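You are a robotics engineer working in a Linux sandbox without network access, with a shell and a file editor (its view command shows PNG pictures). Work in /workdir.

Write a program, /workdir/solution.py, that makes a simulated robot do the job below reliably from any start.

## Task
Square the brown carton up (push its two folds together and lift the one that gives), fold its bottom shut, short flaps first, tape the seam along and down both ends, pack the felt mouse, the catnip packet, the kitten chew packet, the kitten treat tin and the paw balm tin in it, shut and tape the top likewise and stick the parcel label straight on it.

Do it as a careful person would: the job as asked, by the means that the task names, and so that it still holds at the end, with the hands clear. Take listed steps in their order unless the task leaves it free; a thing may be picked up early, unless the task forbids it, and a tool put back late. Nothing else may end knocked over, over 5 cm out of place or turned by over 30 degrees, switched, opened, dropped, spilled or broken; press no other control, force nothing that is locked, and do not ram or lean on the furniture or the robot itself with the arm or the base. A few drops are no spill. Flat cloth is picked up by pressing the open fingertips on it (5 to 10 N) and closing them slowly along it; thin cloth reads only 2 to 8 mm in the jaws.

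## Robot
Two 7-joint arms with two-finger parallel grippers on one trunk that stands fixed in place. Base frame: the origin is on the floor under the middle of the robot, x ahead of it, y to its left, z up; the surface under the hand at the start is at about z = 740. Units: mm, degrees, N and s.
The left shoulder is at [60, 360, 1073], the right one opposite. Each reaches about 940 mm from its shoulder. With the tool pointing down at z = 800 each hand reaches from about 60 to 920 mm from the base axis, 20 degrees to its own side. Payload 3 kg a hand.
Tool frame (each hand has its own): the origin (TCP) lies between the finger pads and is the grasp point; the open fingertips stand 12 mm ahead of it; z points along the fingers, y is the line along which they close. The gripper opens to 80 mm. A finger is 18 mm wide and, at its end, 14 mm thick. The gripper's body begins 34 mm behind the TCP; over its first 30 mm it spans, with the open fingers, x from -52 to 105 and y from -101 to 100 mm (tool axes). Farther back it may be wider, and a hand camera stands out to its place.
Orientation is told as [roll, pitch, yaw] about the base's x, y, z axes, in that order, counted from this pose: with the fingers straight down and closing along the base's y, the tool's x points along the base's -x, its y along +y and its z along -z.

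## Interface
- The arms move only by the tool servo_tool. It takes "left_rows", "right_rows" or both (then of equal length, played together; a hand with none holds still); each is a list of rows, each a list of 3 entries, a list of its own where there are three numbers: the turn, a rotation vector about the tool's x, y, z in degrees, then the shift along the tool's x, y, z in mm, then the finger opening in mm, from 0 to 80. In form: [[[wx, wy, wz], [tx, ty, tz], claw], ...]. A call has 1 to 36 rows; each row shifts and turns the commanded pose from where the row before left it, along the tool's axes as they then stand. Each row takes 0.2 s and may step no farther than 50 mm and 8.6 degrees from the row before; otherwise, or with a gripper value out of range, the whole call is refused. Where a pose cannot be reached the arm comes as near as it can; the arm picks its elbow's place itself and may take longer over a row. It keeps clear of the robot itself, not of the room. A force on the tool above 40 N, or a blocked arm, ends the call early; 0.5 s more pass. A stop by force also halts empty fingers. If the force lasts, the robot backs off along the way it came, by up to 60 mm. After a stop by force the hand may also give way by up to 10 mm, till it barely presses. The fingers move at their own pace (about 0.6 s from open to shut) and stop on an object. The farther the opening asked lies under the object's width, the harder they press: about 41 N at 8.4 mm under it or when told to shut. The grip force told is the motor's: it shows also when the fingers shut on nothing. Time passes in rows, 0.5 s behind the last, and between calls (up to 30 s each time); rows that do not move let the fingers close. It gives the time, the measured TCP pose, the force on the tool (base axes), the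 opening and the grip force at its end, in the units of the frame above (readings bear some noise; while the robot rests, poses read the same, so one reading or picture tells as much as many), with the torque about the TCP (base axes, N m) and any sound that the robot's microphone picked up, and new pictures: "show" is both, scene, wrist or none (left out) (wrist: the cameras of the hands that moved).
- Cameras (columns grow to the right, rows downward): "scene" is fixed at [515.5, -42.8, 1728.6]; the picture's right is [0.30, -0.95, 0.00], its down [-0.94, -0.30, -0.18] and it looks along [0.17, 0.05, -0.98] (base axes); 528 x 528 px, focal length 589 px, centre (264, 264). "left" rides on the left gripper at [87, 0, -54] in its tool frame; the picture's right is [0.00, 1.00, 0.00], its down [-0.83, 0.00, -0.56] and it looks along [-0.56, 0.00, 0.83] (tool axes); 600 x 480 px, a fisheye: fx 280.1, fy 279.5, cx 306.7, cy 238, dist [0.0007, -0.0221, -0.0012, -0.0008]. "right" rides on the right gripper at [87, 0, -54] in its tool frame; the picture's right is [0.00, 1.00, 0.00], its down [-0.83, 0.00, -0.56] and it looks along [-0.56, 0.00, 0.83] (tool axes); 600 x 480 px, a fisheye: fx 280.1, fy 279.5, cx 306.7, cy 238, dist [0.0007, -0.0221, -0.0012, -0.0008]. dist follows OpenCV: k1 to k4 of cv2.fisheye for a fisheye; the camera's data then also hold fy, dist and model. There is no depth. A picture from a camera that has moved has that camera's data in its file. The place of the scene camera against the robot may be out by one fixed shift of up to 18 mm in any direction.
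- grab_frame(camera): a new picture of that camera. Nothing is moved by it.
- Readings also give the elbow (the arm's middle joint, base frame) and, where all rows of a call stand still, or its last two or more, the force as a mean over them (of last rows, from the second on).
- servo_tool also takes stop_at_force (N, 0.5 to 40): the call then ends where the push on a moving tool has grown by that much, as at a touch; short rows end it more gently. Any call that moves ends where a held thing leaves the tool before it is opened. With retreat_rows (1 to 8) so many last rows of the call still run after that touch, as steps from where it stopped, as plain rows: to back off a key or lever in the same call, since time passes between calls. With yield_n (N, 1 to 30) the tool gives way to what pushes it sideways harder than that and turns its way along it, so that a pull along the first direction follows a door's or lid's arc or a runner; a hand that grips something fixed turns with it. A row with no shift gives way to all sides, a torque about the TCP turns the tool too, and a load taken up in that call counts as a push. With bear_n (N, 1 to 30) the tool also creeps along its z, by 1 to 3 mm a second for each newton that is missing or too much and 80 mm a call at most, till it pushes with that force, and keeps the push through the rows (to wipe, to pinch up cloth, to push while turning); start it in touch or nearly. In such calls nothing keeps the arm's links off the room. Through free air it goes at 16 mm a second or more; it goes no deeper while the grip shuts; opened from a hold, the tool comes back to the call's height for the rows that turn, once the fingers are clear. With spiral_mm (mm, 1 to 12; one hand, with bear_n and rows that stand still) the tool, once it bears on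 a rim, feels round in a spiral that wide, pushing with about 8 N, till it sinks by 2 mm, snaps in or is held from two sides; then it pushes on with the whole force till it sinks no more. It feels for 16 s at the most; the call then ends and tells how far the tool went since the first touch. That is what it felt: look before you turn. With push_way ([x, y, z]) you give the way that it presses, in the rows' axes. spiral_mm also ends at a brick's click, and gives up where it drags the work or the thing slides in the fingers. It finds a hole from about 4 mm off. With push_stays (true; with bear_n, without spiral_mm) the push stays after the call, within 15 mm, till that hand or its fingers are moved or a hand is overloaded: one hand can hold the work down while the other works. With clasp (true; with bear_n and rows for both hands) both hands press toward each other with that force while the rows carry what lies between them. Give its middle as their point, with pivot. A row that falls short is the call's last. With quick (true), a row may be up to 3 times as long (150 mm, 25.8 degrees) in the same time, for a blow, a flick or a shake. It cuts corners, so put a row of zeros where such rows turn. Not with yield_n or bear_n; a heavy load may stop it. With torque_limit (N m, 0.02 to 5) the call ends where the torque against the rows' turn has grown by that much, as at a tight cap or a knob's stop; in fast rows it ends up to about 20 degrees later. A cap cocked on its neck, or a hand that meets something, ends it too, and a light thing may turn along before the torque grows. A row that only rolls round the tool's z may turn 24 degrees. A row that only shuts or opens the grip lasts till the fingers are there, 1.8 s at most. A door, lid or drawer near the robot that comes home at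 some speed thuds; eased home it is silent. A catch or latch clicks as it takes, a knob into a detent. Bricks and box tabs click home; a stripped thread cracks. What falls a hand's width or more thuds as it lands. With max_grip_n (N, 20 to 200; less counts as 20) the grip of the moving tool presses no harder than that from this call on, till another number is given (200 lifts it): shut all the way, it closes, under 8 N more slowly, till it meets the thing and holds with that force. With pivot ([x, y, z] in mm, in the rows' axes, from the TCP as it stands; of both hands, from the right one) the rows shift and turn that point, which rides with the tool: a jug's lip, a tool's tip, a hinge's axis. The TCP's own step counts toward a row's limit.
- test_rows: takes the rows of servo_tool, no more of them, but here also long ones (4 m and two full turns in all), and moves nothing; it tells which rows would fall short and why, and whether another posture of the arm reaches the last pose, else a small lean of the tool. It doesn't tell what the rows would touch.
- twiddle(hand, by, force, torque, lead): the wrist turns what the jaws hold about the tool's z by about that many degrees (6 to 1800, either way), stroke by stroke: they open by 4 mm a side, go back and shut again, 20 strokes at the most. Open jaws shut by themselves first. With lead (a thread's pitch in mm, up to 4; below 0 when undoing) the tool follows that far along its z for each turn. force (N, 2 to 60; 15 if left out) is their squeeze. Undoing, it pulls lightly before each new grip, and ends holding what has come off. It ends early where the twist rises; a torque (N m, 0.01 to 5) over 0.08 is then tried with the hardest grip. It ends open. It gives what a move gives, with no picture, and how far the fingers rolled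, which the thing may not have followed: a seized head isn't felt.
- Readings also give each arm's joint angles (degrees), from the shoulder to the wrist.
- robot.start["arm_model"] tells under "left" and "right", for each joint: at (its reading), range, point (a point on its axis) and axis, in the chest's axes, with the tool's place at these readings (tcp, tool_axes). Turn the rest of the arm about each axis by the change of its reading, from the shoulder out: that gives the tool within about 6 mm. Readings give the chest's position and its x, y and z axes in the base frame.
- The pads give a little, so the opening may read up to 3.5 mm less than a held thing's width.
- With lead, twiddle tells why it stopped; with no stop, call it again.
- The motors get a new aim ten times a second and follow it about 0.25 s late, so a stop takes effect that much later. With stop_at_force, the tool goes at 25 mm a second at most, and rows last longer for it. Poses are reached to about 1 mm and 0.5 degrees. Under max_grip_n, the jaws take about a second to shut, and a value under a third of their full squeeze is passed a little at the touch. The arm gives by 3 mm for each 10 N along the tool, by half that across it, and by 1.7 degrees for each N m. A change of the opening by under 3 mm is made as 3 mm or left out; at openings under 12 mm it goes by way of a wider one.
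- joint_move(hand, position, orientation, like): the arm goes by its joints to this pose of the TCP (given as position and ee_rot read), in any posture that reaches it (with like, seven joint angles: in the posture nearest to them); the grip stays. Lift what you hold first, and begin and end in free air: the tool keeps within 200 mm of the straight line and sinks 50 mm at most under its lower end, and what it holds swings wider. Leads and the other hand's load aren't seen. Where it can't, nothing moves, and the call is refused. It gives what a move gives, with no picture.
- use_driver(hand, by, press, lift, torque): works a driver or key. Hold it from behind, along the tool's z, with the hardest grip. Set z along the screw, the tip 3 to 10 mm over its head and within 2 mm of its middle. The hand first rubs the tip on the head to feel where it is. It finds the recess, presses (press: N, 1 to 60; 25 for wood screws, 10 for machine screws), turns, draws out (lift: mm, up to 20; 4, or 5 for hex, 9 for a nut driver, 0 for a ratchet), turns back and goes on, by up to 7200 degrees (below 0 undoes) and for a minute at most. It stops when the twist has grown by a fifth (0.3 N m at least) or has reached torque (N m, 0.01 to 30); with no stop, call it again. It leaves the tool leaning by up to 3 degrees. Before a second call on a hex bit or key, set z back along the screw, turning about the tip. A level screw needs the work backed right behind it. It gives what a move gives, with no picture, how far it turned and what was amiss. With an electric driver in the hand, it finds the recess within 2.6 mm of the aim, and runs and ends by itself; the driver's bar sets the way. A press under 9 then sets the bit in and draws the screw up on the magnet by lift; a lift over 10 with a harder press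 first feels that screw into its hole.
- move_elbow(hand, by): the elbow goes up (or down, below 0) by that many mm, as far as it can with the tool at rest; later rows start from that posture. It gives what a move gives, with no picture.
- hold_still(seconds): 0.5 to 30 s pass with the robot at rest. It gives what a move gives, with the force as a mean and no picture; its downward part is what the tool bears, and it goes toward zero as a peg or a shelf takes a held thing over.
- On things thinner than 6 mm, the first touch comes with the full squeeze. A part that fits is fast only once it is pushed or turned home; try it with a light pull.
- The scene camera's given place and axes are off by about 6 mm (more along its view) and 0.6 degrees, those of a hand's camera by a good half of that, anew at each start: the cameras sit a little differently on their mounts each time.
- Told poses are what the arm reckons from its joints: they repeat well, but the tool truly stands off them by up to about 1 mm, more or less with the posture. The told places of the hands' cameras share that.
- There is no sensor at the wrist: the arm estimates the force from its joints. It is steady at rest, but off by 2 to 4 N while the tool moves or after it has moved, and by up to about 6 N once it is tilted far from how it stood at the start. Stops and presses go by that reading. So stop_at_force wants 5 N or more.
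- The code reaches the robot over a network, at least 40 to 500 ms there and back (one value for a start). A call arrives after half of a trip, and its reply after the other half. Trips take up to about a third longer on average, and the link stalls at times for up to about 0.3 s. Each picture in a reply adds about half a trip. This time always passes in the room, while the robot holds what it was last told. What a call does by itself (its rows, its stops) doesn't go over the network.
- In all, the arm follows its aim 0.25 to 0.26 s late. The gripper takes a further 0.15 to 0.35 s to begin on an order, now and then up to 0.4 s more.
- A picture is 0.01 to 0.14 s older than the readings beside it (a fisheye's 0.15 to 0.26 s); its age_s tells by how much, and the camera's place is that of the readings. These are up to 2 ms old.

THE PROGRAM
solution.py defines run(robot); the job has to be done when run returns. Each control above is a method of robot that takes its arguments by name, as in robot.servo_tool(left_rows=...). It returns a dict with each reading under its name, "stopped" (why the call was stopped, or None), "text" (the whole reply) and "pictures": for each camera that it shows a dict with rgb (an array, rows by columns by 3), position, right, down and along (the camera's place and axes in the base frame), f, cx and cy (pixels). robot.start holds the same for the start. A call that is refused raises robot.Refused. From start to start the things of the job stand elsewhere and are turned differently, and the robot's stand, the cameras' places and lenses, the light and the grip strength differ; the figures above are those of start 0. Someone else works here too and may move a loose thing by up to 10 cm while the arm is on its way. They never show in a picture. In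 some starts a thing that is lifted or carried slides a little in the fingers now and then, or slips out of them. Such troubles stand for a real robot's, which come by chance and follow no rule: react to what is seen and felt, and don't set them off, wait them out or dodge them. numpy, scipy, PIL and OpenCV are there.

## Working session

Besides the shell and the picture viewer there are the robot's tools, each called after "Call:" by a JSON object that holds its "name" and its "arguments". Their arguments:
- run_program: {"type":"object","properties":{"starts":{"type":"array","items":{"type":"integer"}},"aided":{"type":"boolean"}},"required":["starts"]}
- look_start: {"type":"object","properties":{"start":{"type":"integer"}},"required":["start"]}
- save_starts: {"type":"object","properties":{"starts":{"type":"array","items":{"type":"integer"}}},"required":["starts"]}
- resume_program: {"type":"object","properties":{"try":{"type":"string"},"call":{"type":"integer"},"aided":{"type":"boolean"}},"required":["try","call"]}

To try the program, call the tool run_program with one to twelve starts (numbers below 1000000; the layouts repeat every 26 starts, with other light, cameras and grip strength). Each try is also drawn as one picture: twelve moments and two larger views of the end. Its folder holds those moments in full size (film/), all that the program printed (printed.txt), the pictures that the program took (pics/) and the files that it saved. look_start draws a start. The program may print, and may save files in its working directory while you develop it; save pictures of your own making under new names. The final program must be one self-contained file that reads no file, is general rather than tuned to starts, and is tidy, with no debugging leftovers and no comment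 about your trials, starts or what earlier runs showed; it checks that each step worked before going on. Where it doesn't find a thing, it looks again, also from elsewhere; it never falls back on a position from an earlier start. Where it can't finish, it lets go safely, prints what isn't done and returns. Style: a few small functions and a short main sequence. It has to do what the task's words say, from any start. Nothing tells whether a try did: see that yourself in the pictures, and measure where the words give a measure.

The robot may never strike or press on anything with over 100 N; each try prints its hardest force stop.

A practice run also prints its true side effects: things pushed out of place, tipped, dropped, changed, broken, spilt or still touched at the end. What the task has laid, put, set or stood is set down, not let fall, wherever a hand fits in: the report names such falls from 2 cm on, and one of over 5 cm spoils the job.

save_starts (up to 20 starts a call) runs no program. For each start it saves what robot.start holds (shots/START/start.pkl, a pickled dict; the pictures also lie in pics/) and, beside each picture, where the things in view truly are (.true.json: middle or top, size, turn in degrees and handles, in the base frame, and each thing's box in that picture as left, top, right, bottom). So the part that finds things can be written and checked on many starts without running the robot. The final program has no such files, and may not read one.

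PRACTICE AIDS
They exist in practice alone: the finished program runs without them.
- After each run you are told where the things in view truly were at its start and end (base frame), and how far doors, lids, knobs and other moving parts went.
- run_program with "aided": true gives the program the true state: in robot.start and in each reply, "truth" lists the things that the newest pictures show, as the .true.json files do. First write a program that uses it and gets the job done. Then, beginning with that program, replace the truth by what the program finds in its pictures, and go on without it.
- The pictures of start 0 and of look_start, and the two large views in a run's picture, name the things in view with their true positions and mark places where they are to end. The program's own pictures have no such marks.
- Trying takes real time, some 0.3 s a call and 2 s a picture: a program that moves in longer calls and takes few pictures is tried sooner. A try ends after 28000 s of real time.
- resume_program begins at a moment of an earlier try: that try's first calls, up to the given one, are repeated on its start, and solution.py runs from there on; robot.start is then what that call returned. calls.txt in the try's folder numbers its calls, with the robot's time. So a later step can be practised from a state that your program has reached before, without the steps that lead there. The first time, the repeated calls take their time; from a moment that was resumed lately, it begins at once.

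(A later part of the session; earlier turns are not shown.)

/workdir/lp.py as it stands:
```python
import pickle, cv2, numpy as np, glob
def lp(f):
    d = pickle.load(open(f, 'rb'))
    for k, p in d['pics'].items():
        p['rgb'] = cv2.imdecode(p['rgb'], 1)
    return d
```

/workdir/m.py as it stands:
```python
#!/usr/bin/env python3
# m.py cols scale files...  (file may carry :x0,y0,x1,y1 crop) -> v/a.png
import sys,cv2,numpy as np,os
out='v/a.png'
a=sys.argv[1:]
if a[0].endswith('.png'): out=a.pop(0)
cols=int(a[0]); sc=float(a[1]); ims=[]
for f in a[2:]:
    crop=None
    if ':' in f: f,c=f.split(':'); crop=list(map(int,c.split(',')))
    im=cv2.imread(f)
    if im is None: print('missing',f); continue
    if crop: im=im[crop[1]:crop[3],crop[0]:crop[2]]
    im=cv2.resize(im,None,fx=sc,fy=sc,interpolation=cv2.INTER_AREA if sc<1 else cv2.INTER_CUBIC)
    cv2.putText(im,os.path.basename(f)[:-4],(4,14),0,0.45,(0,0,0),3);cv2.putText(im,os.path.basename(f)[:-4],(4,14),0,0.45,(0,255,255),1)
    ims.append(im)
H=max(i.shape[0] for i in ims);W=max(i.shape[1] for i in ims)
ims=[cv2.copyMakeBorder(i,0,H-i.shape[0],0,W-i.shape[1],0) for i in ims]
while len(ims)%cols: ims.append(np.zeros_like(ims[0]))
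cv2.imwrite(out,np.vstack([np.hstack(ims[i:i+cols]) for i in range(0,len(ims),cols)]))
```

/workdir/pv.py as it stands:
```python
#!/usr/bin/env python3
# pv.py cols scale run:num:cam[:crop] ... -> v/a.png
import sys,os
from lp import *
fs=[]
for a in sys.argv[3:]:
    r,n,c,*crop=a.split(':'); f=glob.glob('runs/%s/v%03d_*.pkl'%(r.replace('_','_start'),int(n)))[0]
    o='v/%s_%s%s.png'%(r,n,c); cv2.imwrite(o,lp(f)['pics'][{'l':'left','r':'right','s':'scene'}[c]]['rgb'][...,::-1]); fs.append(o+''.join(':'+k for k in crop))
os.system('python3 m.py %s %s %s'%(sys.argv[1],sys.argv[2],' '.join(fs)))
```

Call:
{"name": "run_program", "arguments": {"starts": [94,95,96,97,98,99,100,101,102,103], "aided": true}}

```text
start 94: the program ran to its end; ended at 1036 s after 517 calls; force stops 0; side effects: none; picture: runs/113_start94/film.png
truly, at the start (base frame, mm): brown carton middle [721.0, -45.0, 742.0], turned -85.0 degrees; felt mouse middle [711.0, 123.0, 762.0], turned 0.0 degrees; brown carton inside top [681.0, -49.0, 828.0], turned -85.0 degrees; catnip packet middle [886.0, 263.0, 766.0], turned -88.0 degrees; kitten chew packet middle [802.0, 265.0, 767.0], turned -93.0 degrees; kitten treat tin middle [886.0, 143.0, 771.0], turned -90.0 degrees; paw balm tin middle [806.0, 165.0, 764.0], turned -90.0 degrees; parcel label middle [633.0, 247.0, 825.0], turned -90.0 degrees; brown carton front bottom flap middle [632.0, -53.0, 742.0], turned to 0.0 degrees (shut 90.0, open 0.0); brown carton left bottom flap middle [634.0, -28.0, 749.0], turned to 0.0 degrees (shut 90.0, open 0.0); brown carton back bottom flap middle [648.0, -222.0, 752.0], turned to 0.0 degrees (shut 90.0, open 0.0); brown carton right bottom flap middle [654.0, -247.0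, 745.0], turned to -0.0 degrees (shut 90.0, open 0.0); brown carton left wall middle [718.0, -20.0, 749.0], turned to 2.0 degrees (shut 90.0, open 0.0); label feeder middle [659.0, 247.0, 787.0], turned -90.0 degrees; brown carton back wall middle [736.0, -214.0, 752.0], turned to 178.0 degrees (shut 90.0, open 0.0); brown carton right wall middle [739.0, -239.0, 745.0], turned to 2.0 degrees (shut 90.0, open 0.0)
truly, at the end (base frame, mm): brown carton middle [599.0, -216.0, 787.0], turned 160.0 degrees; parcel label middle [612.0, -172.0, 835.0], turned -110.0 degrees; brown carton front top flap middle [614.0, -176.0, 833.0], turned to 90.2 degrees (shut 90.0, open 0.0); label feeder middle [659.0, 247.0, 787.0], turned -90.0 degrees; blue tape gun middle [720.0, -434.0, 779.0], turned -5.0 degrees; brown carton left top flap middle [689.0, -159.0, 829.0], turned to 89.9 degrees (shut 90.0, open 0.0); tape gun board middle [728.0, -435.0, 745.0], turned -98.0 degrees; brown carton right top flap middle [562.0, -109.0, 829.0], turned to 89.9 degrees (shut 90.0, open 0.0); brown carton back top flap middle [637.0, -92.0, 833.0], turned to 90.1 degrees (shut 90.0, open 0.0); brown carton left wall middle [731.0, -172.0, 787.0], turned to 87.7 degrees (shut 90.0, open 0.0); goods board middle [750.0, 205.0, 745.0], turned -90.0 degrees; brown carton right wall middle [521.0, -95.0, 787.0], turned to 87.7 degrees (shut 90.0, open 0.0); ironing board middle [400.0, 650.0, 439.0], turned 0.0 degrees
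truly, parts that move: brown carton front bottom flap turns from 90 (shut) to 0 (open) degrees: 0 at the start, -1.5 to 90.3 on the way, 90 at the end; brown carton left bottom flap turns from 90 (shut) to 0 (open) degrees: 0 at the start, 0 to 92 on the way, 89.7 at the end; brown carton back bottom flap turns from 90 (shut) to 0 (open) degrees: 0 at the start, -35.4 to 90.3 on the way, 90 at the end; brown carton right bottom flap turns from 90 (shut) to 0 (open) degrees: -0 at the start, -0 to 91.5 on the way, 89.7 at the end; brown carton left wall turns from 90 (shut) to 0 (open) degrees: 2 at the start, 2 to 124.8 on the way, 87.7 at the end; brown carton back wall turns from 90 (shut) to 0 (open) degrees: 178 at the start, 55.2 to 178 on the way, 92.3 at the end; brown carton right wall turns from 90 (shut) to 0 (open) degrees: 2 at the start, 2 to 124.8 on the way, 87.7 at the end; brown carton back top flap turns from 90 (shut) to 0 (open) degrees: 0 at the start, -34.7 to 90.3 on the way, 90.1 at the end
peek labelled [ 625.6 -133.4  -20.    -2.2] (array([  0.5, -40.9,   0.7]), np.float64(0.0), 0) l F[-0.3 -0.8 -1.3] w14.4 r F[ 0.2 -1.1  0.1] w43.9
The parcel is done.

start 95: the program ran to its end; ended at 937 s after 497 calls; force stops 0; side effects: none; picture: runs/113_start95/film.png
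truly, at the start (base frame, mm): brown carton middle [705.0, -65.0, 742.0], turned -100.0 degrees; felt mouse middle [711.0, 123.0, 762.0], turned 0.0 degrees; brown carton inside top [666.0, -58.0, 828.0], turned -100.0 degrees; catnip packet middle [886.0, 263.0, 766.0], turned -88.0 degrees; kitten chew packet middle [802.0, 265.0, 767.0], turned -93.0 degrees; kitten treat tin middle [886.0, 143.0, 771.0], turned -90.0 degrees; paw balm tin middle [806.0, 165.0, 764.0], turned -90.0 degrees; parcel label middle [633.0, 247.0, 825.0], turned -90.0 degrees; label feeder middle [659.0, 247.0, 787.0], turned -90.0 degrees; brown carton back bottom flap middle [587.0, -216.0, 752.0], turned to 0.0 degrees (shut 90.0, open 0.0); brown carton back wall middle [674.0, -232.0, 752.0], turned to 178.0 degrees (shut 90.0, open 0.0); brown carton right bottom flap middle [586.0, -242.0, 745.0], turned to -0.0 degrees (shut 90.0, open 0.0); brown carton back top flap middle [762.0, -248.0, 752.0], turned to 0.0 degrees (shut 90.0, open 0.0); brown carton front bottom flap middle [617.0, -49.0, 742.0], turned to 0.0 degrees (shut 90.0, open 0.0); brown carton left bottom flap middle [626.0, -25.0, 749.0], turned to 0.0 degrees (shut 90.0, open 0.0); brown carton left wall middle [709.0, -40.0, 749.0], turned to 2.0 degrees (shut 90.0, open 0.0)
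truly, at the end (base frame, mm): brown carton middle [600.0, -214.0, 787.0], turned 160.0 degrees; parcel label middle [613.0, -171.0, 835.0], turned -110.0 degrees; brown carton front top flap middle [614.0, -173.0, 833.0], turned to 90.1 degrees (shut 90.0, open 0.0); label feeder middle [659.0, 247.0, 787.0], turned -90.0 degrees; blue tape gun middle [709.0, -481.0, 779.0], turned 8.0 degrees; brown carton left top flap middle [690.0, -156.0, 829.0], turned to 89.8 degrees (shut 90.0, open 0.0); tape gun board middle [714.0, -479.0, 745.0], turned -84.0 degrees; brown carton right top flap middle [562.0, -106.0, 829.0], turned to 89.8 degrees (shut 90.0, open 0.0); brown carton back top flap middle [638.0, -89.0, 833.0], turned to 90.1 degrees (shut 90.0, open 0.0); brown carton left wall middle [732.0, -169.0, 787.0], turned to 87.7 degrees (shut 90.0, open 0.0); goods board middle [750.0, 205.0, 745.0], turned -90.0 degrees; brown carton right wall middle [521.0, -93.0, 787.0], turned to 87.7 degrees (shut 90.0, open 0.0); ironing board middle [400.0, 650.0, 439.0], turned 0.0 degrees
truly, parts that move: brown carton back bottom flap turns from 90 (shut) to 0 (open) degrees: 0 at the start, -35.7 to 90.3 on the way, 90 at the end; brown carton back wall turns from 90 (shut) to 0 (open) degrees: 178 at the start, 55.5 to 178 on the way, 92.3 at the end; brown carton right bottom flap turns from 90 (shut) to 0 (open) degrees: -0 at the start, -0 to 91.2 on the way, 89.7 at the end; brown carton back top flap turns from 90 (shut) to 0 (open) degrees: 0 at the start, -34.9 to 90.3 on the way, 90.1 at the end; brown carton front bottom flap turns from 90 (shut) to 0 (open) degrees: 0 at the start, -1.5 to 90.3 on the way, 90 at the end; brown carton left bottom flap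 turns from 90 (shut) to 0 (open) degrees: 0 at the start, 0 to 91.3 on the way, 89.7 at the end; brown carton left wall turns from 90 (shut) to 0 (open) degrees: 2 at the start, 2 to 124.5 on the way, 87.7 at the end; brown carton right top flap turns from 90 (shut) to 0 (open) degrees: -0 at the start, -1.5 to 90.6 on the way, 89.8 at the end
peek labelled [ 626.4 -131.3  -20.    -2.4] (array([  1. , -41.9,   0.7]), np.float64(0.0), 0) l F[-2.1  0.2  0.3] w14.4 r F[-0.4 -0.2 -1. ] w44.1
The parcel is done.

start 96: the program ran to its end; ended at 933 s after 486 calls; force stops 0; side effects: none; picture: runs/113_start96/film.png
truly, at the start (base frame, mm): brown carton middle [647.0, -37.0, 742.0], turned -98.0 degrees; felt mouse middle [661.0, 173.0, 762.0], turned 0.0 degrees; brown carton inside top [608.0, -32.0, 828.0], turned -98.0 degrees; catnip packet middle [836.0, 313.0, 766.0], turned -88.0 degrees; kitten chew packet middle [752.0, 315.0, 767.0], turned -93.0 degrees; kitten treat tin middle [836.0, 193.0, 771.0], turned -90.0 degrees; paw balm tin middle [756.0, 215.0, 764.0], turned -90.0 degrees; parcel label middle [583.0, 297.0, 825.0], turned -90.0 degrees; brown carton back bottom flap middle [535.0, -193.0, 752.0], turned to 0.0 degrees (shut 90.0, open 0.0); brown carton back wall middle [623.0, -205.0, 752.0], turned to 178.0 degrees (shut 90.0, open 0.0); brown carton right bottom flap middle [535.0, -218.0, 745.0], turned to -0.0 degrees (shut 90.0, open 0.0); brown carton front bottom flap middle [559.0, -25.0, 742.0], turned to 0.0 degrees (shut 90.0, open 0.0); brown carton left bottom flap middle [566.0, 0.0, 749.0], turned to 0.0 degrees (shut 90.0, open 0.0); brown carton right wall middle [619.0, -230.0, 745.0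], turned to 2.0 degrees (shut 90.0, open 0.0); brown carton left wall middle [650.0, -12.0, 749.0], turned to 2.0 degrees (shut 90.0, open 0.0); label feeder middle [609.0, 297.0, 787.0], turned -90.0 degrees
truly, at the end (base frame, mm): brown carton middle [603.0, -213.0, 787.0], turned 160.0 degrees; parcel label middle [615.0, -169.0, 835.0], turned -110.0 degrees; label feeder middle [609.0, 297.0, 787.0], turned -90.0 degrees; brown carton front top flap middle [617.0, -172.0, 833.0], turned to 90.2 degrees (shut 90.0, open 0.0); brown carton left top flap middle [693.0, -155.0, 829.0], turned to 89.9 degrees (shut 90.0, open 0.0); blue tape gun middle [763.0, -449.0, 779.0], turned 1.0 degrees; brown carton right top flap middle [565.0, -106.0, 829.0], turned to 89.9 degrees (shut 90.0, open 0.0); goods board middle [700.0, 255.0, 745.0], turned -90.0 degrees; brown carton back top flap middle [640.0, -88.0, 833.0], turned to 90.2 degrees (shut 90.0, open 0.0); tape gun board middle [771.0, -449.0, 745.0], turned -92.0 degrees; brown carton left wall middle [734.0, -168.0, 787.0], turned to 87.7 degrees (shut 90.0, open 0.0); tea towel middle [450.0, 702.0, 882.0], its own corners [[283.0, 815.0, 880.0], [285.0, 811.0, 882.0], [292.0, 812.0, 883.0], [296.0, 812.0, 886.0]], 27% lying open; brown carton right wall middle [523.0, -93.0, 787.0], turned to 87.7 degrees (shut 90.0, open 0.0)
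truly, parts that move: brown carton back bottom flap turns from 90 (shut) to 0 (open) degrees: 0 at the start, -35 to 90.3 on the way, 90 at the end; brown carton back wall turns from 90 (shut) to 0 (open) degrees: 178 at the start, 54.9 to 178 on the way, 92.3 at the end; brown carton right bottom flap turns from 90 (shut) to 0 (open) degrees: -0 at the start, -0 to 91 on the way, 89.7 at the end; brown carton front bottom flap turns from 90 (shut) to 0 (open) degrees: 0 at the start, -1.5 to 90.3 on the way, 90 at the end; brown carton left bottom flap turns from 90 (shut) to 0 (open) degrees: 0 at the start, 0 to 91.3 on the way, 89.7 at the end; brown carton right wall turns from 90 (shut) to 0 (open) degrees: 2 at the start, 2 to 125.1 on the way, 87.7 at the end; brown carton left wall turns from 90 (shut) to 0 (open) degrees: 2 at the start, 2 to 125.1 on the way, 87.7 at the end; brown carton right top flap turns from 90 (shut) to 0 (open) degrees: -0 at the start, -0.8 to 91.6 on the way, 89.9 at the end
peek labelled [ 628.9 -130.2  -20.    -2.7] (array([  0.2, -41.3,   0.7]), np.float64(0.0), 0) l F[-2.1  2.   0.3] w14.2 r F[-1.5  1.   1. ] w43.9
The parcel is done.

start 97: the program ran to its end; ended at 1128 s after 527 calls; force stops 0; side effects: none; picture: runs/113_start97/film.png
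truly, at the start (base frame, mm): brown carton middle [632.0, -19.0, 742.0], turned -83.0 degrees; felt mouse middle [661.0, 173.0, 762.0], turned 0.0 degrees; brown carton inside top [593.0, -23.0, 828.0], turned -83.0 degrees; catnip packet middle [836.0, 313.0, 766.0], turned -88.0 degrees; kitten chew packet middle [752.0, 315.0, 767.0], turned -93.0 degrees; kitten treat tin middle [836.0, 193.0, 771.0], turned -90.0 degrees; paw balm tin middle [756.0, 215.0, 764.0], turned -90.0 degrees; parcel label middle [583.0, 297.0, 825.0], turned -90.0 degrees; label feeder middle [609.0, 297.0, 787.0], turned -90.0 degrees; brown carton back bottom flap middle [564.0, -198.0, 752.0], turned to 0.0 degrees (shut 90.0, open 0.0); brown carton back wall middle [653.0, -187.0, 752.0], turned to 178.0 degrees (shut 90.0, open 0.0); brown carton right bottom flap middle [571.0, -222.0, 745.0], turned to -0.0 degrees (shut 90.0, open 0.0); brown carton right wall middle [656.0, -212.0, 745.0], turned to 2.0 degrees (shut 90.0, open 0.0); brown carton back top flap middle [741.0, -177.0, 752.0], turned to 0.0 degrees (shut 90.0, open 0.0); brown carton right top flap middle [740.0, -202.0, 745.0], turned to -0.0 degrees (shut 90.0, open 0.0); brown carton front bottom flap middle [544.0, -29.0, 742.0], turned to 0.0 degrees (shut 90.0, open 0.0)
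truly, at the end (base frame, mm): brown carton middle [598.0, -214.0, 787.0], turned 160.0 degrees; parcel label middle [612.0, -171.0, 835.0], turned -110.0 degrees; label feeder middle [609.0, 297.0, 787.0], turned -90.0 degrees; brown carton front top flap middle [613.0, -173.0, 833.0], turned to 90.2 degrees (shut 90.0, open 0.0); brown carton left top flap middle [689.0, -156.0, 829.0], turned to 89.9 degrees (shut 90.0, open 0.0); blue tape gun middle [730.0, -452.0, 779.0], turned -6.0 degrees; brown carton right top flap middle [561.0, -106.0, 829.0], turned to 89.9 degrees (shut 90.0, open 0.0); tape gun board middle [737.0, -453.0, 745.0], turned -98.0 degrees; goods board middle [700.0, 255.0, 745.0], turned -90.0 degrees; brown carton back top flap middle [637.0, -89.0, 833.0], turned to 90.1 degrees (shut 90.0, open 0.0); brown carton left wall middle [730.0, -169.0, 787.0], turned to 87.7 degrees (shut 90.0, open 0.0); tea towel middle [450.0, 702.0, 882.0], its own corners [[283.0, 815.0, 880.0], [285.0, 811.0, 882.0], [292.0, 812.0, 883.0], [296.0, 812.0, 886.0]], 27% lying open; brown carton right wall middle [520.0, -92.0, 787.0], turned to 87.7 degrees (shut 90.0, open 0.0)
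truly, parts that move: brown carton back bottom flap turns from 90 (shut) to 0 (open) degrees: 0 at the start, -35.1 to 90.3 on the way, 90 at the end; brown carton back wall turns from 90 (shut) to 0 (open) degrees: 178 at the start, 56.1 to 178 on the way, 92.3 at the end; brown carton right bottom flap turns from 90 (shut) to 0 (open) degrees: -0 at the start, -0 to 91.2 on the way, 89.7 at the end; brown carton right wall turns from 90 (shut) to 0 (open) degrees: 2 at the start, 2 to 123.9 on the way, 87.7 at the end; brown carton back top flap turns from 90 (shut) to 0 (open) degrees: 0 at the start, -35.5 to 90.3 on the way, 90.1 at the end; brown carton right top flap turns from 90 (shut) to 0 (open) degrees: -0 at the start, -0.3 to 91.3 on the way, 89.9 at the end; brown carton front bottom flap turns from 90 (shut) to 0 (open) degrees: 0 at the start, -1.5 to 90.3 on the way, 90 at the end; brown carton left top flap turns from 90 (shut) to 0 (open) degrees: 0 at the start, -0.5 to 91.4 on the way, 89.9 at the end
FAILED #302 t=650 stopped in row 10 (left hand): the held thing left the tool; the commanded pose is now the | move:171 < go:176 < travel:181 < put_in:1386 < pack:1439
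peek labelled [ 624.8 -131.5  -20.    -2. ] (array([  1.5, -41.6,   0.7]), np.float64(0.0), 0) l F[ 1.5  0.3 -0.8] w14.3 r F[ 0.7 -0.5  1.1] w44.0
The parcel is done.

start 98: the program ran to its end; ended at 1196 s after 506 calls; force stops 0; side effects: none; picture: runs/113_start98/film.png
truly, at the start (base frame, mm): brown carton middle [668.0, -23.0, 742.0], turned -90.0 degrees; felt mouse middle [661.0, 173.0, 762.0], turned 0.0 degrees; brown carton inside top [629.0, -22.0, 828.0], turned -90.0 degrees; catnip packet middle [836.0, 313.0, 766.0], turned -88.0 degrees; kitten chew packet middle [752.0, 315.0, 767.0], turned -93.0 degrees; kitten treat tin middle [836.0, 193.0, 771.0], turned -90.0 degrees; paw balm tin middle [756.0, 215.0, 764.0], turned -90.0 degrees; parcel label middle [583.0, 297.0, 825.0], turned -90.0 degrees; label feeder middle [609.0, 297.0, 787.0], turned -90.0 degrees; brown carton back bottom flap middle [578.0, -192.0, 752.0], turned to 0.0 degrees (shut 90.0, open 0.0); brown carton back wall middle [667.0, -193.0, 752.0], turned to 178.0 degrees (shut 90.0, open 0.0); brown carton front bottom flap middle [579.0, -22.0, 742.0], turned to 0.0 degrees (shut 90.0, open 0.0); brown carton left bottom flap middle [583.0, 3.0, 749.0], turned to 0.0 degrees (shut 90.0, open 0.0); goods board middle [700.0, 255.0, 745.0], turned -90.0 degrees; brown carton back top flap middle [756.0, -193.0, 752.0], turned to 0.0 degrees (shut 90.0, open 0.0); brown carton left wall middle [668.0, 2.0, 749.0], turned to 2.0 degrees (shut 90.0, open 0.0)
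truly, at the end (base frame, mm): brown carton middle [599.0, -216.0, 787.0], turned 160.0 degrees; parcel label middle [614.0, -170.0, 835.0], turned -110.0 degrees; label feeder middle [609.0, 297.0, 787.0], turned -90.0 degrees; brown carton front top flap middle [614.0, -176.0, 833.0], turned to 90.2 degrees (shut 90.0, open 0.0); blue tape gun middle [681.0, -395.0, 779.0], turned 9.0 degrees; brown carton left top flap middle [690.0, -159.0, 829.0], turned to 89.9 degrees (shut 90.0, open 0.0); tape gun board middle [687.0, -392.0, 745.0], turned -84.0 degrees; brown carton right top flap middle [562.0, -108.0, 829.0], turned to 89.9 degrees (shut 90.0, open 0.0); goods board middle [700.0, 255.0, 745.0], turned -90.0 degrees; brown carton back top flap middle [638.0, -91.0, 833.0], turned to 90.2 degrees (shut 90.0, open 0.0); brown carton left wall middle [731.0, -172.0, 787.0], turned to 87.8 degrees (shut 90.0, open 0.0); brown carton right wall middle [521.0, -95.0, 787.0], turned to 87.8 degrees (shut 90.0, open 0.0)
truly, parts that move: brown carton back bottom flap turns from 90 (shut) to 0 (open) degrees: 0 at the start, -35.7 to 90.3 on the way, 90 at the end; brown carton back wall turns from 90 (shut) to 0 (open) degrees: 178 at the start, 55.9 to 178 on the way, 92.2 at the end; brown carton front bottom flap turns from 90 (shut) to 0 (open) degrees: 0 at the start, -1.5 to 90.2 on the way, 90 at the end; brown carton left bottom flap turns from 90 (shut) to 0 (open) degrees: 0 at the start, 0 to 91.3 on the way, 89.7 at the end; brown carton back top flap turns from 90 (shut) to 0 (open) degrees: 0 at the start, -34.7 to 90.3 on the way, 90.2 at the end; brown carton left wall turns from 90 (shut) to 0 (open) degrees: 2 at the start, 2 to 124.1 on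 the way, 87.8 at the end; brown carton right wall turns from 90 (shut) to 0 (open) degrees: 2 at the start, 2 to 124.1 on the way, 87.8 at the end; brown carton right top flap turns from 90 (shut) to 0 (open) degrees: -0 at the start, -1.4 to 91.3 on the way, 89.9 at the end
peek labelled [ 626.  -133.5  -20.    -1.9] (array([  1.2, -38.4,   0.7]), np.float64(0.0), 0) l F[ 1.2 -0.1 -1.1] w14.3 r F[ 0.8 -2.8  0.1] w44.0
The parcel is done.

start 99: the program ran to its end; ended at 1005 s after 481 calls; force stops 0; side effects: none; picture: runs/113_start99/film.png
truly, at the start (base frame, mm): felt mouse middle [667.0, 175.0, 762.0], turned 0.0 degrees; brown carton inside top [618.0, 5.0, 828.0], turned -113.0 degrees; catnip packet middle [842.0, 315.0, 766.0], turned -88.0 degrees; kitten chew packet middle [758.0, 317.0, 767.0], turned -93.0 degrees; kitten treat tin middle [842.0, 195.0, 771.0], turned -90.0 degrees; paw balm tin middle [762.0, 217.0, 764.0], turned -90.0 degrees; parcel label middle [589.0, 299.0, 825.0], turned -90.0 degrees; label feeder middle [615.0, 299.0, 787.0], turned -90.0 degrees; brown carton back wall middle [590.0, -167.0, 752.0], turned to 178.0 degrees (shut 90.0, open 0.0); brown carton back top flap middle [672.0, -201.0, 752.0], turned to 0.0 degrees (shut 90.0, open 0.0); brown carton right wall middle [580.0, -190.0, 745.0], turned to 2.0 degrees (shut 90.0, open 0.0); goods board middle [706.0, 257.0, 745.0], turned -90.0 degrees; brown carton right top flap middle [658.0, -222.0, 745.0], turned to -0.0 degrees (shut 90.0, open 0.0); brown carton back bottom flap middle [508.0, -133.0, 752.0], turned to 0.0 degrees (shut 90.0, open 0.0); brown carton right bottom flap middle [502.0, -157.0, 745.0], turned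 to -0.0 degrees (shut 90.0, open 0.0); brown carton left wall middle [664.0, 13.0, 749.0], turned to 2.0 degrees (shut 90.0, open 0.0)
truly, at the end (base frame, mm): brown carton middle [598.0, -216.0, 787.0], turned 160.0 degrees; parcel label middle [610.0, -173.0, 835.0], turned -110.0 degrees; label feeder middle [615.0, 299.0, 787.0], turned -90.0 degrees; brown carton front top flap middle [613.0, -175.0, 833.0], turned to 90.2 degrees (shut 90.0, open 0.0); blue tape gun middle [671.0, -432.0, 779.0], turned -6.0 degrees; brown carton left top flap middle [689.0, -158.0, 829.0], turned to 89.9 degrees (shut 90.0, open 0.0); tape gun board middle [678.0, -432.0, 745.0], turned -98.0 degrees; brown carton right top flap middle [561.0, -109.0, 829.0], turned to 89.9 degrees (shut 90.0, open 0.0); goods board middle [706.0, 257.0, 745.0], turned -90.0 degrees; brown carton back top flap middle [637.0, -91.0, 833.0], turned to 90.2 degrees (shut 90.0, open 0.0); brown carton left wall middle [730.0, -171.0, 787.0], turned to 87.7 degrees (shut 90.0, open 0.0); tea towel middle [450.0, 702.0, 882.0], its own corners [[283.0, 815.0, 880.0], [285.0, 811.0, 882.0], [292.0, 812.0, 883.0], [296.0, 812.0, 886.0]], 27% lying open; brown carton right wall middle [520.0, -95.0, 787.0], turned to 87.7 degrees (shut 90.0, open 0.0)
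truly, parts that move: brown carton back wall turns from 90 (shut) to 0 (open) degrees: 178 at the start, 56 to 178 on the way, 92.3 at the end; brown carton back top flap turns from 90 (shut) to 0 (open) degrees: 0 at the start, -35.5 to 90.3 on the way, 90.2 at the end; brown carton right wall turns from 90 (shut) to 0 (open) degrees: 2 at the start, 2 to 124 on the way, 87.7 at the end; brown carton right top flap turns from 90 (shut) to 0 (open) degrees: -0 at the start, -0.2 to 91.4 on the way, 89.9 at the end; brown carton back bottom flap turns from 90 (shut) to 0 (open) degrees: 0 at the start, -34.8 to 90.3 on the way, 90 at the end; brown carton right bottom flap turns from 90 (shut) to 0 (open) degrees: -0 at the start, -0 to 91.3 on the way, 89.7 at the end; brown carton left wall turns from 90 (shut) to 0 (open) degrees: 2 at the start, 2 to 124 on the way, 87.7 at the end; brown carton front top flap turns from 90 (shut) to 0 (open) degrees: 0 at the start, -1.5 to 90.3 on the way, 90.2 at the end
peek labelled [ 624.6 -133.4  -20.    -2.2] (array([ -0.1, -42.2,   0.7]), np.float64(0.0), 0) l F[-0.6 -1.2 -3.3] w14.4 r F[ 1.4  0.1 -0.2] w43.9
The parcel is done.

start 100: the program ran to its end; ended at 1006 s after 500 calls; force stops 0; side effects: none; picture: runs/113_start100/film.png
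truly, at the start (base frame, mm): brown carton middle [678.0, -39.0, 742.0], turned -86.0 degrees; felt mouse middle [711.0, 123.0, 762.0], turned 0.0 degrees; brown carton inside top [639.0, -42.0, 828.0], turned -86.0 degrees; catnip packet middle [886.0, 263.0, 766.0], turned -88.0 degrees; kitten chew packet middle [802.0, 265.0, 767.0], turned -93.0 degrees; kitten treat tin middle [886.0, 143.0, 771.0], turned -90.0 degrees; paw balm tin middle [806.0, 165.0, 764.0], turned -90.0 degrees; parcel label middle [633.0, 247.0, 825.0], turned -90.0 degrees; brown carton back bottom flap middle [601.0, -215.0, 752.0], turned to 0.1 degrees (shut 90.0, open 0.0); brown carton right bottom flap middle [606.0, -239.0, 745.0], turned to -0.1 degrees (shut 90.0, open 0.0); label feeder middle [659.0, 247.0, 787.0], turned -90.0 degrees; brown carton front bottom flap middle [590.0, -45.0, 742.0], turned to 0.0 degrees (shut 90.0, open 0.0); brown carton left bottom flap middle [592.0, -20.0, 749.0], turned to 0.1 degrees (shut 90.0, open 0.0); brown carton back wall middle [689.0, -209.0, 752.0], turned to 178.0 degrees (shut 90.0, open 0.0); brown carton right wall middle [691.0, -234.0, 745.0], turned to 2.0 degrees (shut 90.0, open 0.0); brown carton left wall middle [677.0, -14.0, 749.0], turned to 2.0 degrees (shut 90.0, open 0.0)
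truly, at the end (base frame, mm): brown carton middle [600.0, -215.0, 787.0], turned 159.0 degrees; parcel label middle [610.0, -171.0, 835.0], turned -111.0 degrees; brown carton front top flap middle [615.0, -175.0, 833.0], turned to 90.2 degrees (shut 90.0, open 0.0); label feeder middle [658.0, 247.0, 787.0], turned -90.0 degrees; blue tape gun middle [712.0, -467.0, 779.0], turned 0.0 degrees; brown carton left top flap middle [691.0, -159.0, 829.0], turned to 89.9 degrees (shut 90.0, open 0.0); tape gun board middle [718.0, -467.0, 745.0], turned -93.0 degrees; brown carton right top flap middle [564.0, -107.0, 829.0], turned to 89.9 degrees (shut 90.0, open 0.0); brown carton back top flap middle [640.0, -91.0, 833.0], turned to 90.2 degrees (shut 90.0, open 0.0); brown carton left wall middle [732.0, -172.0, 787.0], turned to 87.7 degrees (shut 90.0, open 0.0); goods board middle [750.0, 205.0, 745.0], turned -90.0 degrees; brown carton right wall middle [523.0, -94.0, 787.0], turned to 87.7 degrees (shut 90.0, open 0.0); ironing board middle [400.0, 650.0, 439.0], turned 0.0 degrees
truly, parts that move: brown carton back bottom flap turns from 90 (shut) to 0 (open) degrees: 0.1 at the start, -34.7 to 90.3 on the way, 90 at the end; brown carton right bottom flap turns from 90 (shut) to 0 (open) degrees: -0.1 at the start, -0.1 to 90.9 on the way, 89.7 at the end; brown carton front bottom flap turns from 90 (shut) to 0 (open) degrees: 0 at the start, -1.5 to 90.3 on the way, 90 at the end; brown carton left bottom flap turns from 90 (shut) to 0 (open) degrees: 0.1 at the start, 0.1 to 91.2 on the way, 89.7 at the end; brown carton back wall turns from 90 (shut) to 0 (open) degrees: 178 at the start, 55.8 to 178 on the way, 92.3 at the end; brown carton right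 wall turns from 90 (shut) to 0 (open) degrees: 2 at the start, 2 to 124.2 on the way, 87.7 at the end; brown carton left wall turns from 90 (shut) to 0 (open) degrees: 2 at the start, 2 to 124.2 on the way, 87.7 at the end; brown carton right top flap turns from 90 (shut) to 0 (open) degrees: -0.1 at the start, -1.2 to 91.8 on the way, 89.9 at the end
peek labelled [ 627.6 -132.7  -21.    -2.5] (array([ -2.7, -42.1,   0.7]), np.float64(0.0), 0) l F[-2.2  1.2  1.4] w14.2 r F[-0.2  1.6  0.2] w44.0
The parcel is done.

start 101: the program ran to its end; ended at 736 s after 139 calls; force stops 1, the hardest at 40 N; side effects: none; picture: runs/113_start101/film.png
truly, at the start (base frame, mm): brown carton middle [630.0, 5.0, 742.0], turned -78.0 degrees; felt mouse middle [661.0, 173.0, 762.0], turned 0.0 degrees; brown carton inside top [591.0, -3.0, 828.0], turned -78.0 degrees; catnip packet middle [836.0, 313.0, 766.0], turned -88.0 degrees; kitten chew packet middle [752.0, 315.0, 767.0], turned -93.0 degrees; kitten treat tin middle [836.0, 193.0, 771.0], turned -90.0 degrees; paw balm tin middle [756.0, 215.0, 764.0], turned -90.0 degrees; parcel label middle [583.0, 297.0, 825.0], turned -90.0 degrees; tea towel middle [450.0, 702.0, 882.0], its own corners [[283.0, 815.0, 880.0], [285.0, 811.0, 882.0], [292.0, 812.0, 883.0], [296.0, 812.0, 886.0]], 27% lying open; ironing board middle [350.0, 700.0, 439.0], turned 0.0 degrees; brown carton back bottom flap middle [577.0, -180.0, 752.0], turned to 0.0 degrees (shut 90.0, open 0.0); brown carton front bottom flap middle [543.0, -14.0, 742.0], turned to 0.0 degrees (shut 90.0, open 0.0); brown carton left bottom flap middle [541.0, 12.0, 749.0], turned to 0.0 degrees (shut 90.0, open 0.0); brown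 carton back wall middle [664.0, -162.0, 752.0], turned to 178.0 degrees (shut 90.0, open 0.0); brown carton left wall middle [625.0, 29.0, 749.0], turned to 2.0 degrees (shut 90.0, open 0.0); brown carton back top flap middle [751.0, -144.0, 752.0], turned to 0.0 degrees (shut 90.0, open 0.0)
truly, at the end (base frame, mm): brown carton middle [656.0, -71.0, 844.0], turned -90.0 degrees; felt mouse middle [661.0, 173.0, 762.0], turned 0.0 degrees; catnip packet middle [836.0, 313.0, 766.0], turned -88.0 degrees; kitten chew packet middle [752.0, 315.0, 767.0], turned -93.0 degrees; kitten treat tin middle [836.0, 193.0, 771.0], turned -90.0 degrees; paw balm tin middle [756.0, 215.0, 764.0], turned -90.0 degrees; parcel label middle [583.0, 297.0, 825.0], turned -90.0 degrees; brown carton back bottom flap middle [567.0, -244.0, 845.0], turned to 0.0 degrees (shut 90.0, open 0.0); brown carton back wall middle [655.0, -245.0, 845.0], turned to 113.5 degrees (shut 90.0, open 0.0); brown carton left bottom flap middle [571.0, -114.0, 947.0], turned to 0.1 degrees (shut 90.0, open 0.0); brown carton left wall middle [656.0, -114.0, 947.0], turned to 66.5 degrees (shut 90.0, open 0.0); brown carton back top flap middle [744.0, -245.0, 845.0], turned to 0.0 degrees (shut 90.0, open 0.0); label feeder middle [609.0, 297.0, 787.0], turned -90.0 degrees; brown carton left top flap middle [741.0, -115.0, 947.0], turned to 0.1 degrees (shut 90.0, open 0.0); blue tape gun middle [693.0, -420.0, 779.0], turned 11.0 degrees; tape gun board middle [697.0, -418.0, 745.0], turned -81.0 degrees
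truly, parts that move: brown carton back bottom flap turns from 90 (shut) to 0 (open) degrees: 0 at the start, 0 to 0 on the way, 0 at the end; brown carton front bottom flap turns from 90 (shut) to 0 (open) degrees: 0 at the start, 0 to 0.1 on the way, 0.1 at the end; brown carton left bottom flap turns from 90 (shut) to 0 (open) degrees: 0 at the start, 0 to 0.1 on the way, 0.1 at the end; brown carton back wall turns from 90 (shut) to 0 (open) degrees: 178 at the start, 47 to 178 on the way, 113.5 at the end; brown carton left wall turns from 90 (shut) to 0 (open) degrees: 2 at the start, 2 to 133 on the way, 66.5 at the end; brown carton back top flap turns from 90 (shut) to 0 (open) degrees: 0 at the start, 0 to 0 on the way, 0 at the end; brown carton left top flap turns from 90 (shut) to 0 (open) degrees: 0 at the start, 0 to 0.1 on the way, 0.1 at the end; brown carton right wall turns from 90 (shut) to 0 (open) degrees: 2 at the start, 2 to 133 on the way, 66.5 at the end
FAILED #29 t=73 stopped in row 6 (left hand): the force on the tool passed its limit at 40 N (the readings | move:171 < bend_creases:658 < square_up:670
FAILED #46 t=155 the lying carton cannot be found | find:453 < see_tube:546 < square_up:667
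FAILED #63 t=263 the lying carton cannot be found | find:453 < see_tube:546 < square_up:667
FAILED #80 t=370 the lying carton cannot be found | find:453 < see_tube:546 < square_up:667
FAILED #97 t=479 the lying carton cannot be found | find:453 < see_tube:546 < square_up:667
FAILED #114 t=587 the lying carton cannot be found | find:453 < see_tube:546 < square_up:667
FAILED #131 t=695 the lying carton cannot be found | find:453 < see_tube:546 < square_up:667
Not done: square the carton up, stand it bottom up, shut and tape its bottom, lay it over, stand it upright, pack the felt mouse, pack the catnip packet, pack the kitten chew packet, pack the kitten treat tin, pack the paw balm tin, shut and tape its top, stick the label on.

start 102: the program ran to its end; ended at 972 s after 483 calls; force stops 0; side effects: none; picture: runs/113_start102/film.png
truly, at the start (base frame, mm): brown carton middle [675.0, -8.0, 742.0], turned -88.0 degrees; felt mouse middle [661.0, 173.0, 762.0], turned 0.0 degrees; brown carton inside top [635.0, -10.0, 828.0], turned -88.0 degrees; catnip packet middle [836.0, 313.0, 766.0], turned -88.0 degrees; kitten chew packet middle [752.0, 315.0, 767.0], turned -93.0 degrees; kitten treat tin middle [836.0, 193.0, 771.0], turned -90.0 degrees; paw balm tin middle [756.0, 215.0, 764.0], turned -90.0 degrees; parcel label middle [583.0, 297.0, 825.0], turned -90.0 degrees; label feeder middle [609.0, 297.0, 787.0], turned -90.0 degrees; brown carton front bottom flap middle [586.0, -12.0, 742.0], turned to 0.0 degrees (shut 90.0, open 0.0); brown carton left bottom flap middle [589.0, 13.0, 749.0], turned to 0.0 degrees (shut 90.0, open 0.0); brown carton back bottom flap middle [592.0, -182.0, 752.0], turned to 0.0 degrees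 (shut 90.0, open 0.0); brown carton right bottom flap middle [597.0, -207.0, 745.0], turned to -0.0 degrees (shut 90.0, open 0.0); brown carton left wall middle [674.0, 17.0, 749.0], turned to 2.0 degrees (shut 90.0, open 0.0); brown carton back wall middle [681.0, -178.0, 752.0], turned to 178.0 degrees (shut 90.0, open 0.0); brown carton right wall middle [682.0, -204.0, 745.0], turned to 2.0 degrees (shut 90.0, open 0.0)
truly, at the end (base frame, mm): brown carton middle [599.0, -213.0, 787.0], turned 160.0 degrees; parcel label middle [611.0, -169.0, 835.0], turned -110.0 degrees; label feeder middle [609.0, 297.0, 787.0], turned -90.0 degrees; brown carton front top flap middle [613.0, -172.0, 833.0], turned to 90.1 degrees (shut 90.0, open 0.0); blue tape gun middle [700.0, -453.0, 779.0], turned -1.0 degrees; brown carton left top flap middle [689.0, -155.0, 829.0], turned to 89.8 degrees (shut 90.0, open 0.0); tape gun board middle [705.0, -453.0, 745.0], turned -94.0 degrees; brown carton right top flap middle [561.0, -105.0, 829.0], turned to 89.8 degrees (shut 90.0, open 0.0); goods board middle [700.0, 255.0, 745.0], turned -90.0 degrees; brown carton back top flap middle [637.0, -88.0, 833.0], turned to 90.1 degrees (shut 90.0, open 0.0); brown carton left wall middle [730.0, -168.0, 787.0], turned to 87.7 degrees (shut 90.0, open 0.0); tea towel middle [450.0, 702.0, 882.0], its own corners [[283.0, 815.0, 880.0], [285.0, 811.0, 882.0], [292.0, 812.0, 883.0], [296.0, 812.0, 886.0]], 27% lying open; brown carton right wall middle [520.0, -92.0, 787.0], turned to 87.7 degrees (shut 90.0, open 0.0)
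truly, parts that move: brown carton front bottom flap turns from 90 (shut) to 0 (open) degrees: 0 at the start, -1.5 to 90.2 on the way, 90 at the end; brown carton left bottom flap turns from 90 (shut) to 0 (open) degrees: 0 at the start, 0 to 92.2 on the way, 89.7 at the end; brown carton back bottom flap turns from 90 (shut) to 0 (open) degrees: 0 at the start, -35 to 90.2 on the way, 90 at the end; brown carton right bottom flap turns from 90 (shut) to 0 (open) degrees: -0 at the start, -0 to 91.9 on the way, 89.7 at the end; brown carton left wall turns from 90 (shut) to 0 (open) degrees: 2 at the start, 2 to 124.6 on the way, 87.7 at the end; brown carton back wall turns from 90 (shut) to 0 (open) degrees: 178 at the start, 55.4 to 178 on the way, 92.3 at the end; brown carton right wall turns from 90 (shut) to 0 (open) degrees: 2 at the start, 2 to 124.6 on the way, 87.7 at the end; brown carton right top flap turns from 90 (shut) to 0 (open) degrees: -0 at the start, -0.8 to 91.5 on the way, 89.8 at the end
peek labelled [ 625.6 -130.4  -20.    -2.2] (array([ -0.5, -41.3,   0.7]), np.float64(0.0), 0) l F[0.5 0.1 1.2] w14.4 r F[-1.4 -2.  -0.1] w44.1
The parcel is done.

start 103: the program ran to its end; ended at 1052 s after 518 calls; force stops 0; side effects: none; picture: runs/113_start103/film.png
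truly, at the start (base frame, mm): brown carton middle [636.0, -2.0, 742.0], turned -100.0 degrees; felt mouse middle [661.0, 173.0, 762.0], turned 0.0 degrees; brown carton inside top [597.0, 5.0, 828.0], turned -100.0 degrees; catnip packet middle [836.0, 313.0, 766.0], turned -88.0 degrees; kitten chew packet middle [752.0, 315.0, 767.0], turned -93.0 degrees; kitten treat tin middle [836.0, 193.0, 771.0], turned -90.0 degrees; paw balm tin middle [756.0, 215.0, 764.0], turned -90.0 degrees; parcel label middle [583.0, 297.0, 825.0], turned -90.0 degrees; label feeder middle [609.0, 297.0, 787.0], turned -90.0 degrees; goods board middle [700.0, 255.0, 745.0], turned -90.0 degrees; brown carton back bottom flap middle [518.0, -153.0, 752.0], turned to 0.0 degrees (shut 90.0, open 0.0); brown carton left bottom flap middle [557.0, 38.0, 749.0], turned to 0.0 degrees (shut 90.0, open 0.0); brown carton front bottom flap middle [549.0, 14.0, 742.0], turned to 0.0 degrees (shut 90.0, open 0.0); brown carton right bottom flap middle [517.0, -178.0, 745.0], turned to -0.0 degrees (shut 90.0, open 0.0); brown carton back wall middle [605.0, -169.0, 752.0], turned to 178.0 degrees (shut 90.0, open 0.0); tea towel middle [450.0, 702.0, 882.0], its own corners [[283.0, 815.0, 880.0], [285.0, 811.0, 882.0], [292.0, 812.0, 883.0], [296.0, 812.0, 886.0]], 27% lying open
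truly, at the end (base frame, mm): brown carton middle [600.0, -215.0, 787.0], turned 160.0 degrees; parcel label middle [612.0, -171.0, 835.0], turned -110.0 degrees; label feeder middle [609.0, 297.0, 787.0], turned -90.0 degrees; blue tape gun middle [657.0, -444.0, 779.0], turned 2.0 degrees; brown carton front top flap middle [614.0, -174.0, 833.0], turned to 90.2 degrees (shut 90.0, open 0.0); brown carton left top flap middle [690.0, -156.0, 829.0], turned to 89.9 degrees (shut 90.0, open 0.0); tape gun board middle [664.0, -443.0, 745.0], turned -90.0 degrees; brown carton right top flap middle [562.0, -107.0, 829.0], turned to 89.9 degrees (shut 90.0, open 0.0); goods board middle [700.0, 255.0, 745.0], turned -90.0 degrees; brown carton back top flap middle [637.0, -90.0, 833.0], turned to 90.2 degrees (shut 90.0, open 0.0); brown carton left wall middle [731.0, -169.0, 787.0], turned to 87.7 degrees (shut 90.0, open 0.0); tea towel middle [450.0, 702.0, 882.0], its own corners [[283.0, 815.0, 880.0], [285.0, 811.0, 882.0], [292.0, 812.0, 883.0], [296.0, 812.0, 886.0]], 27% lying open; brown carton right wall middle [520.0, -94.0, 787.0], turned to 87.7 degrees (shut 90.0, open 0.0)
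truly, parts that move: brown carton back bottom flap turns from 90 (shut) to 0 (open) degrees: 0 at the start, -35.1 to 90.3 on the way, 90 at the end; brown carton left bottom flap turns from 90 (shut) to 0 (open) degrees: 0 at the start, 0 to 91.9 on the way, 89.7 at the end; brown carton front bottom flap turns from 90 (shut) to 0 (open) degrees: 0 at the start, -1.5 to 90.3 on the way, 90 at the end; brown carton right bottom flap turns from 90 (shut) to 0 (open) degrees: -0 at the start, -0 to 91.5 on the way, 89.7 at the end; brown carton back wall turns from 90 (shut) to 0 (open) degrees: 178 at the start, 55.5 to 178 on the way, 92.3 at the end; brown carton right wall turns from 90 (shut) to 0 (open) degrees: 2 at the start, 2 to 124.5 on the way, 87.7 at the end; brown carton left wall turns from 90 (shut) to 0 (open) degrees: 2 at the start, 2 to 124.5 on the way, 87.7 at the end; brown carton right top flap turns from 90 (shut) to 0 (open) degrees: -0 at the start, -0.9 to 91.1 on the way, 89.9 at the end
FAILED #237 t=490 the hand met something on its way to the catnip packet | pick:1363 < pack:1437
peek labelled [ 625.9 -132.2  -20.    -2.7] (array([  0.2, -41.3,   0.7]), np.float64(0.0), 0) l F[ 0.3  0.5 -2.2] w14.3 r F[ 0.4  0.8 -0.3] w44.0
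The parcel is done.
```

```bash
cd /workdir && head -24 runs/113_start101/log.txt | cut -c1-200; ls runs/113_start101/film | head -12 | tr '\n' ' '; n=$(ls runs/113_start101/v*failed.pkl | head -1 | sed 's/.*v0*\([0-9]*\)_.*/\1/'); python3 pv.py 3 0.8 113_101:$n:s 113_101:$n:l 113_101:$n:r
```

```text
STEP #0 t=0 look round
  cal {'left': array([-1.8, -0.1,  1.7]), 'right': array([ 0.5, -0.6,  1.8])}
SEE 1 #7 t=6 label [582.7 298.    0.1] q0.43 err [-0.3  1. ] 
SEE 2 #8 t=6 tape gun [ 839.1 -439.4   12.1] q0.32 err [-2.8  0.3] 
STEP #9 t=6 square the carton up
   tube search 2 (array([635.1,   2.3,  11.2,  87.9]), np.float64(0.17043089447890594))
SEE 3 #12 t=14 lying carton [635.1   2.3  11.2  87.9] q0.17 err [ 5.1 -2.7 -0.8] 
   room [1, 41] 10
   way [  0 -12   0]
SEE 4 #21 t=45 lying carton [632.3  -6.1  12.   87.9] q0.14 err [2.3 0.9 0. ] 
   room [9, 34] 17
seat 4.0 #24 t=52 l[606.5 114.8 754.2] F[ 0.2 -0.4 -0.2] w50
seat 4.0 #26 t=56 r[ 692.6 -290.7  755.9] F[0.2 1.9 1.3] w50
   #29 NOTE stopped in row 6 (left hand): the force on the tool passed its limit at 40 N (the readings are from after the stop); the commanded pose is now the measured one
FAILED #29 t=73 stopped in row 6 (left hand): the force on the tool passed its limit at 40 N (the readings | move:171 < bend_creases:658 < square_up:670
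end #29 t=73 l[ 660.  -103.9  949.3] F[-1.5  0.4  0.4] w50 q[ -7  55  56  86 -28  44 -44] r[ 660.7 -288.4  908.6] F[-1.3  1.   1.1] w50 q[ -18   23   21  116   21   44 -104]
SEE 5 #32 t=73 failed None q0.00 err  
While trying to square the carton up: stopped in row 6 (left hand): the force on the tool passed its limit at 40 N (the readings are from after the stop); the commanded pose is now the measured one.
STEP #37 t=87 square the carton up
   tube search 2 (array([757.5,  32.7,   1.3,  88. ]), np.float64(0.05828110514595082))
   tube search 10 (array([757.5,  32.7,   1.3,  88. ]), np.float64(0.05828110514595082))
   tube search 22 (array([ 670.5, -223.7,   -0.6,   65.3]), np.float64(0.07926535001824149))
   tube search 38 (array([ 670.5, -223.7,   -0.6,   65.3]), np.float64(0.07926535001824149))
   tube search 55 (array([ 603.8, -173.4,   -0. ,   35.1]), np.float64(0.08640347045912056))
00_0s.png 01_32s.png 02_64s.png 03_81s.png 04_155s.png 05_199s.png 06_294s.png 07_401s.png 08_479s.png 09_555s.png 10_663s.png 11_736s.png 
```

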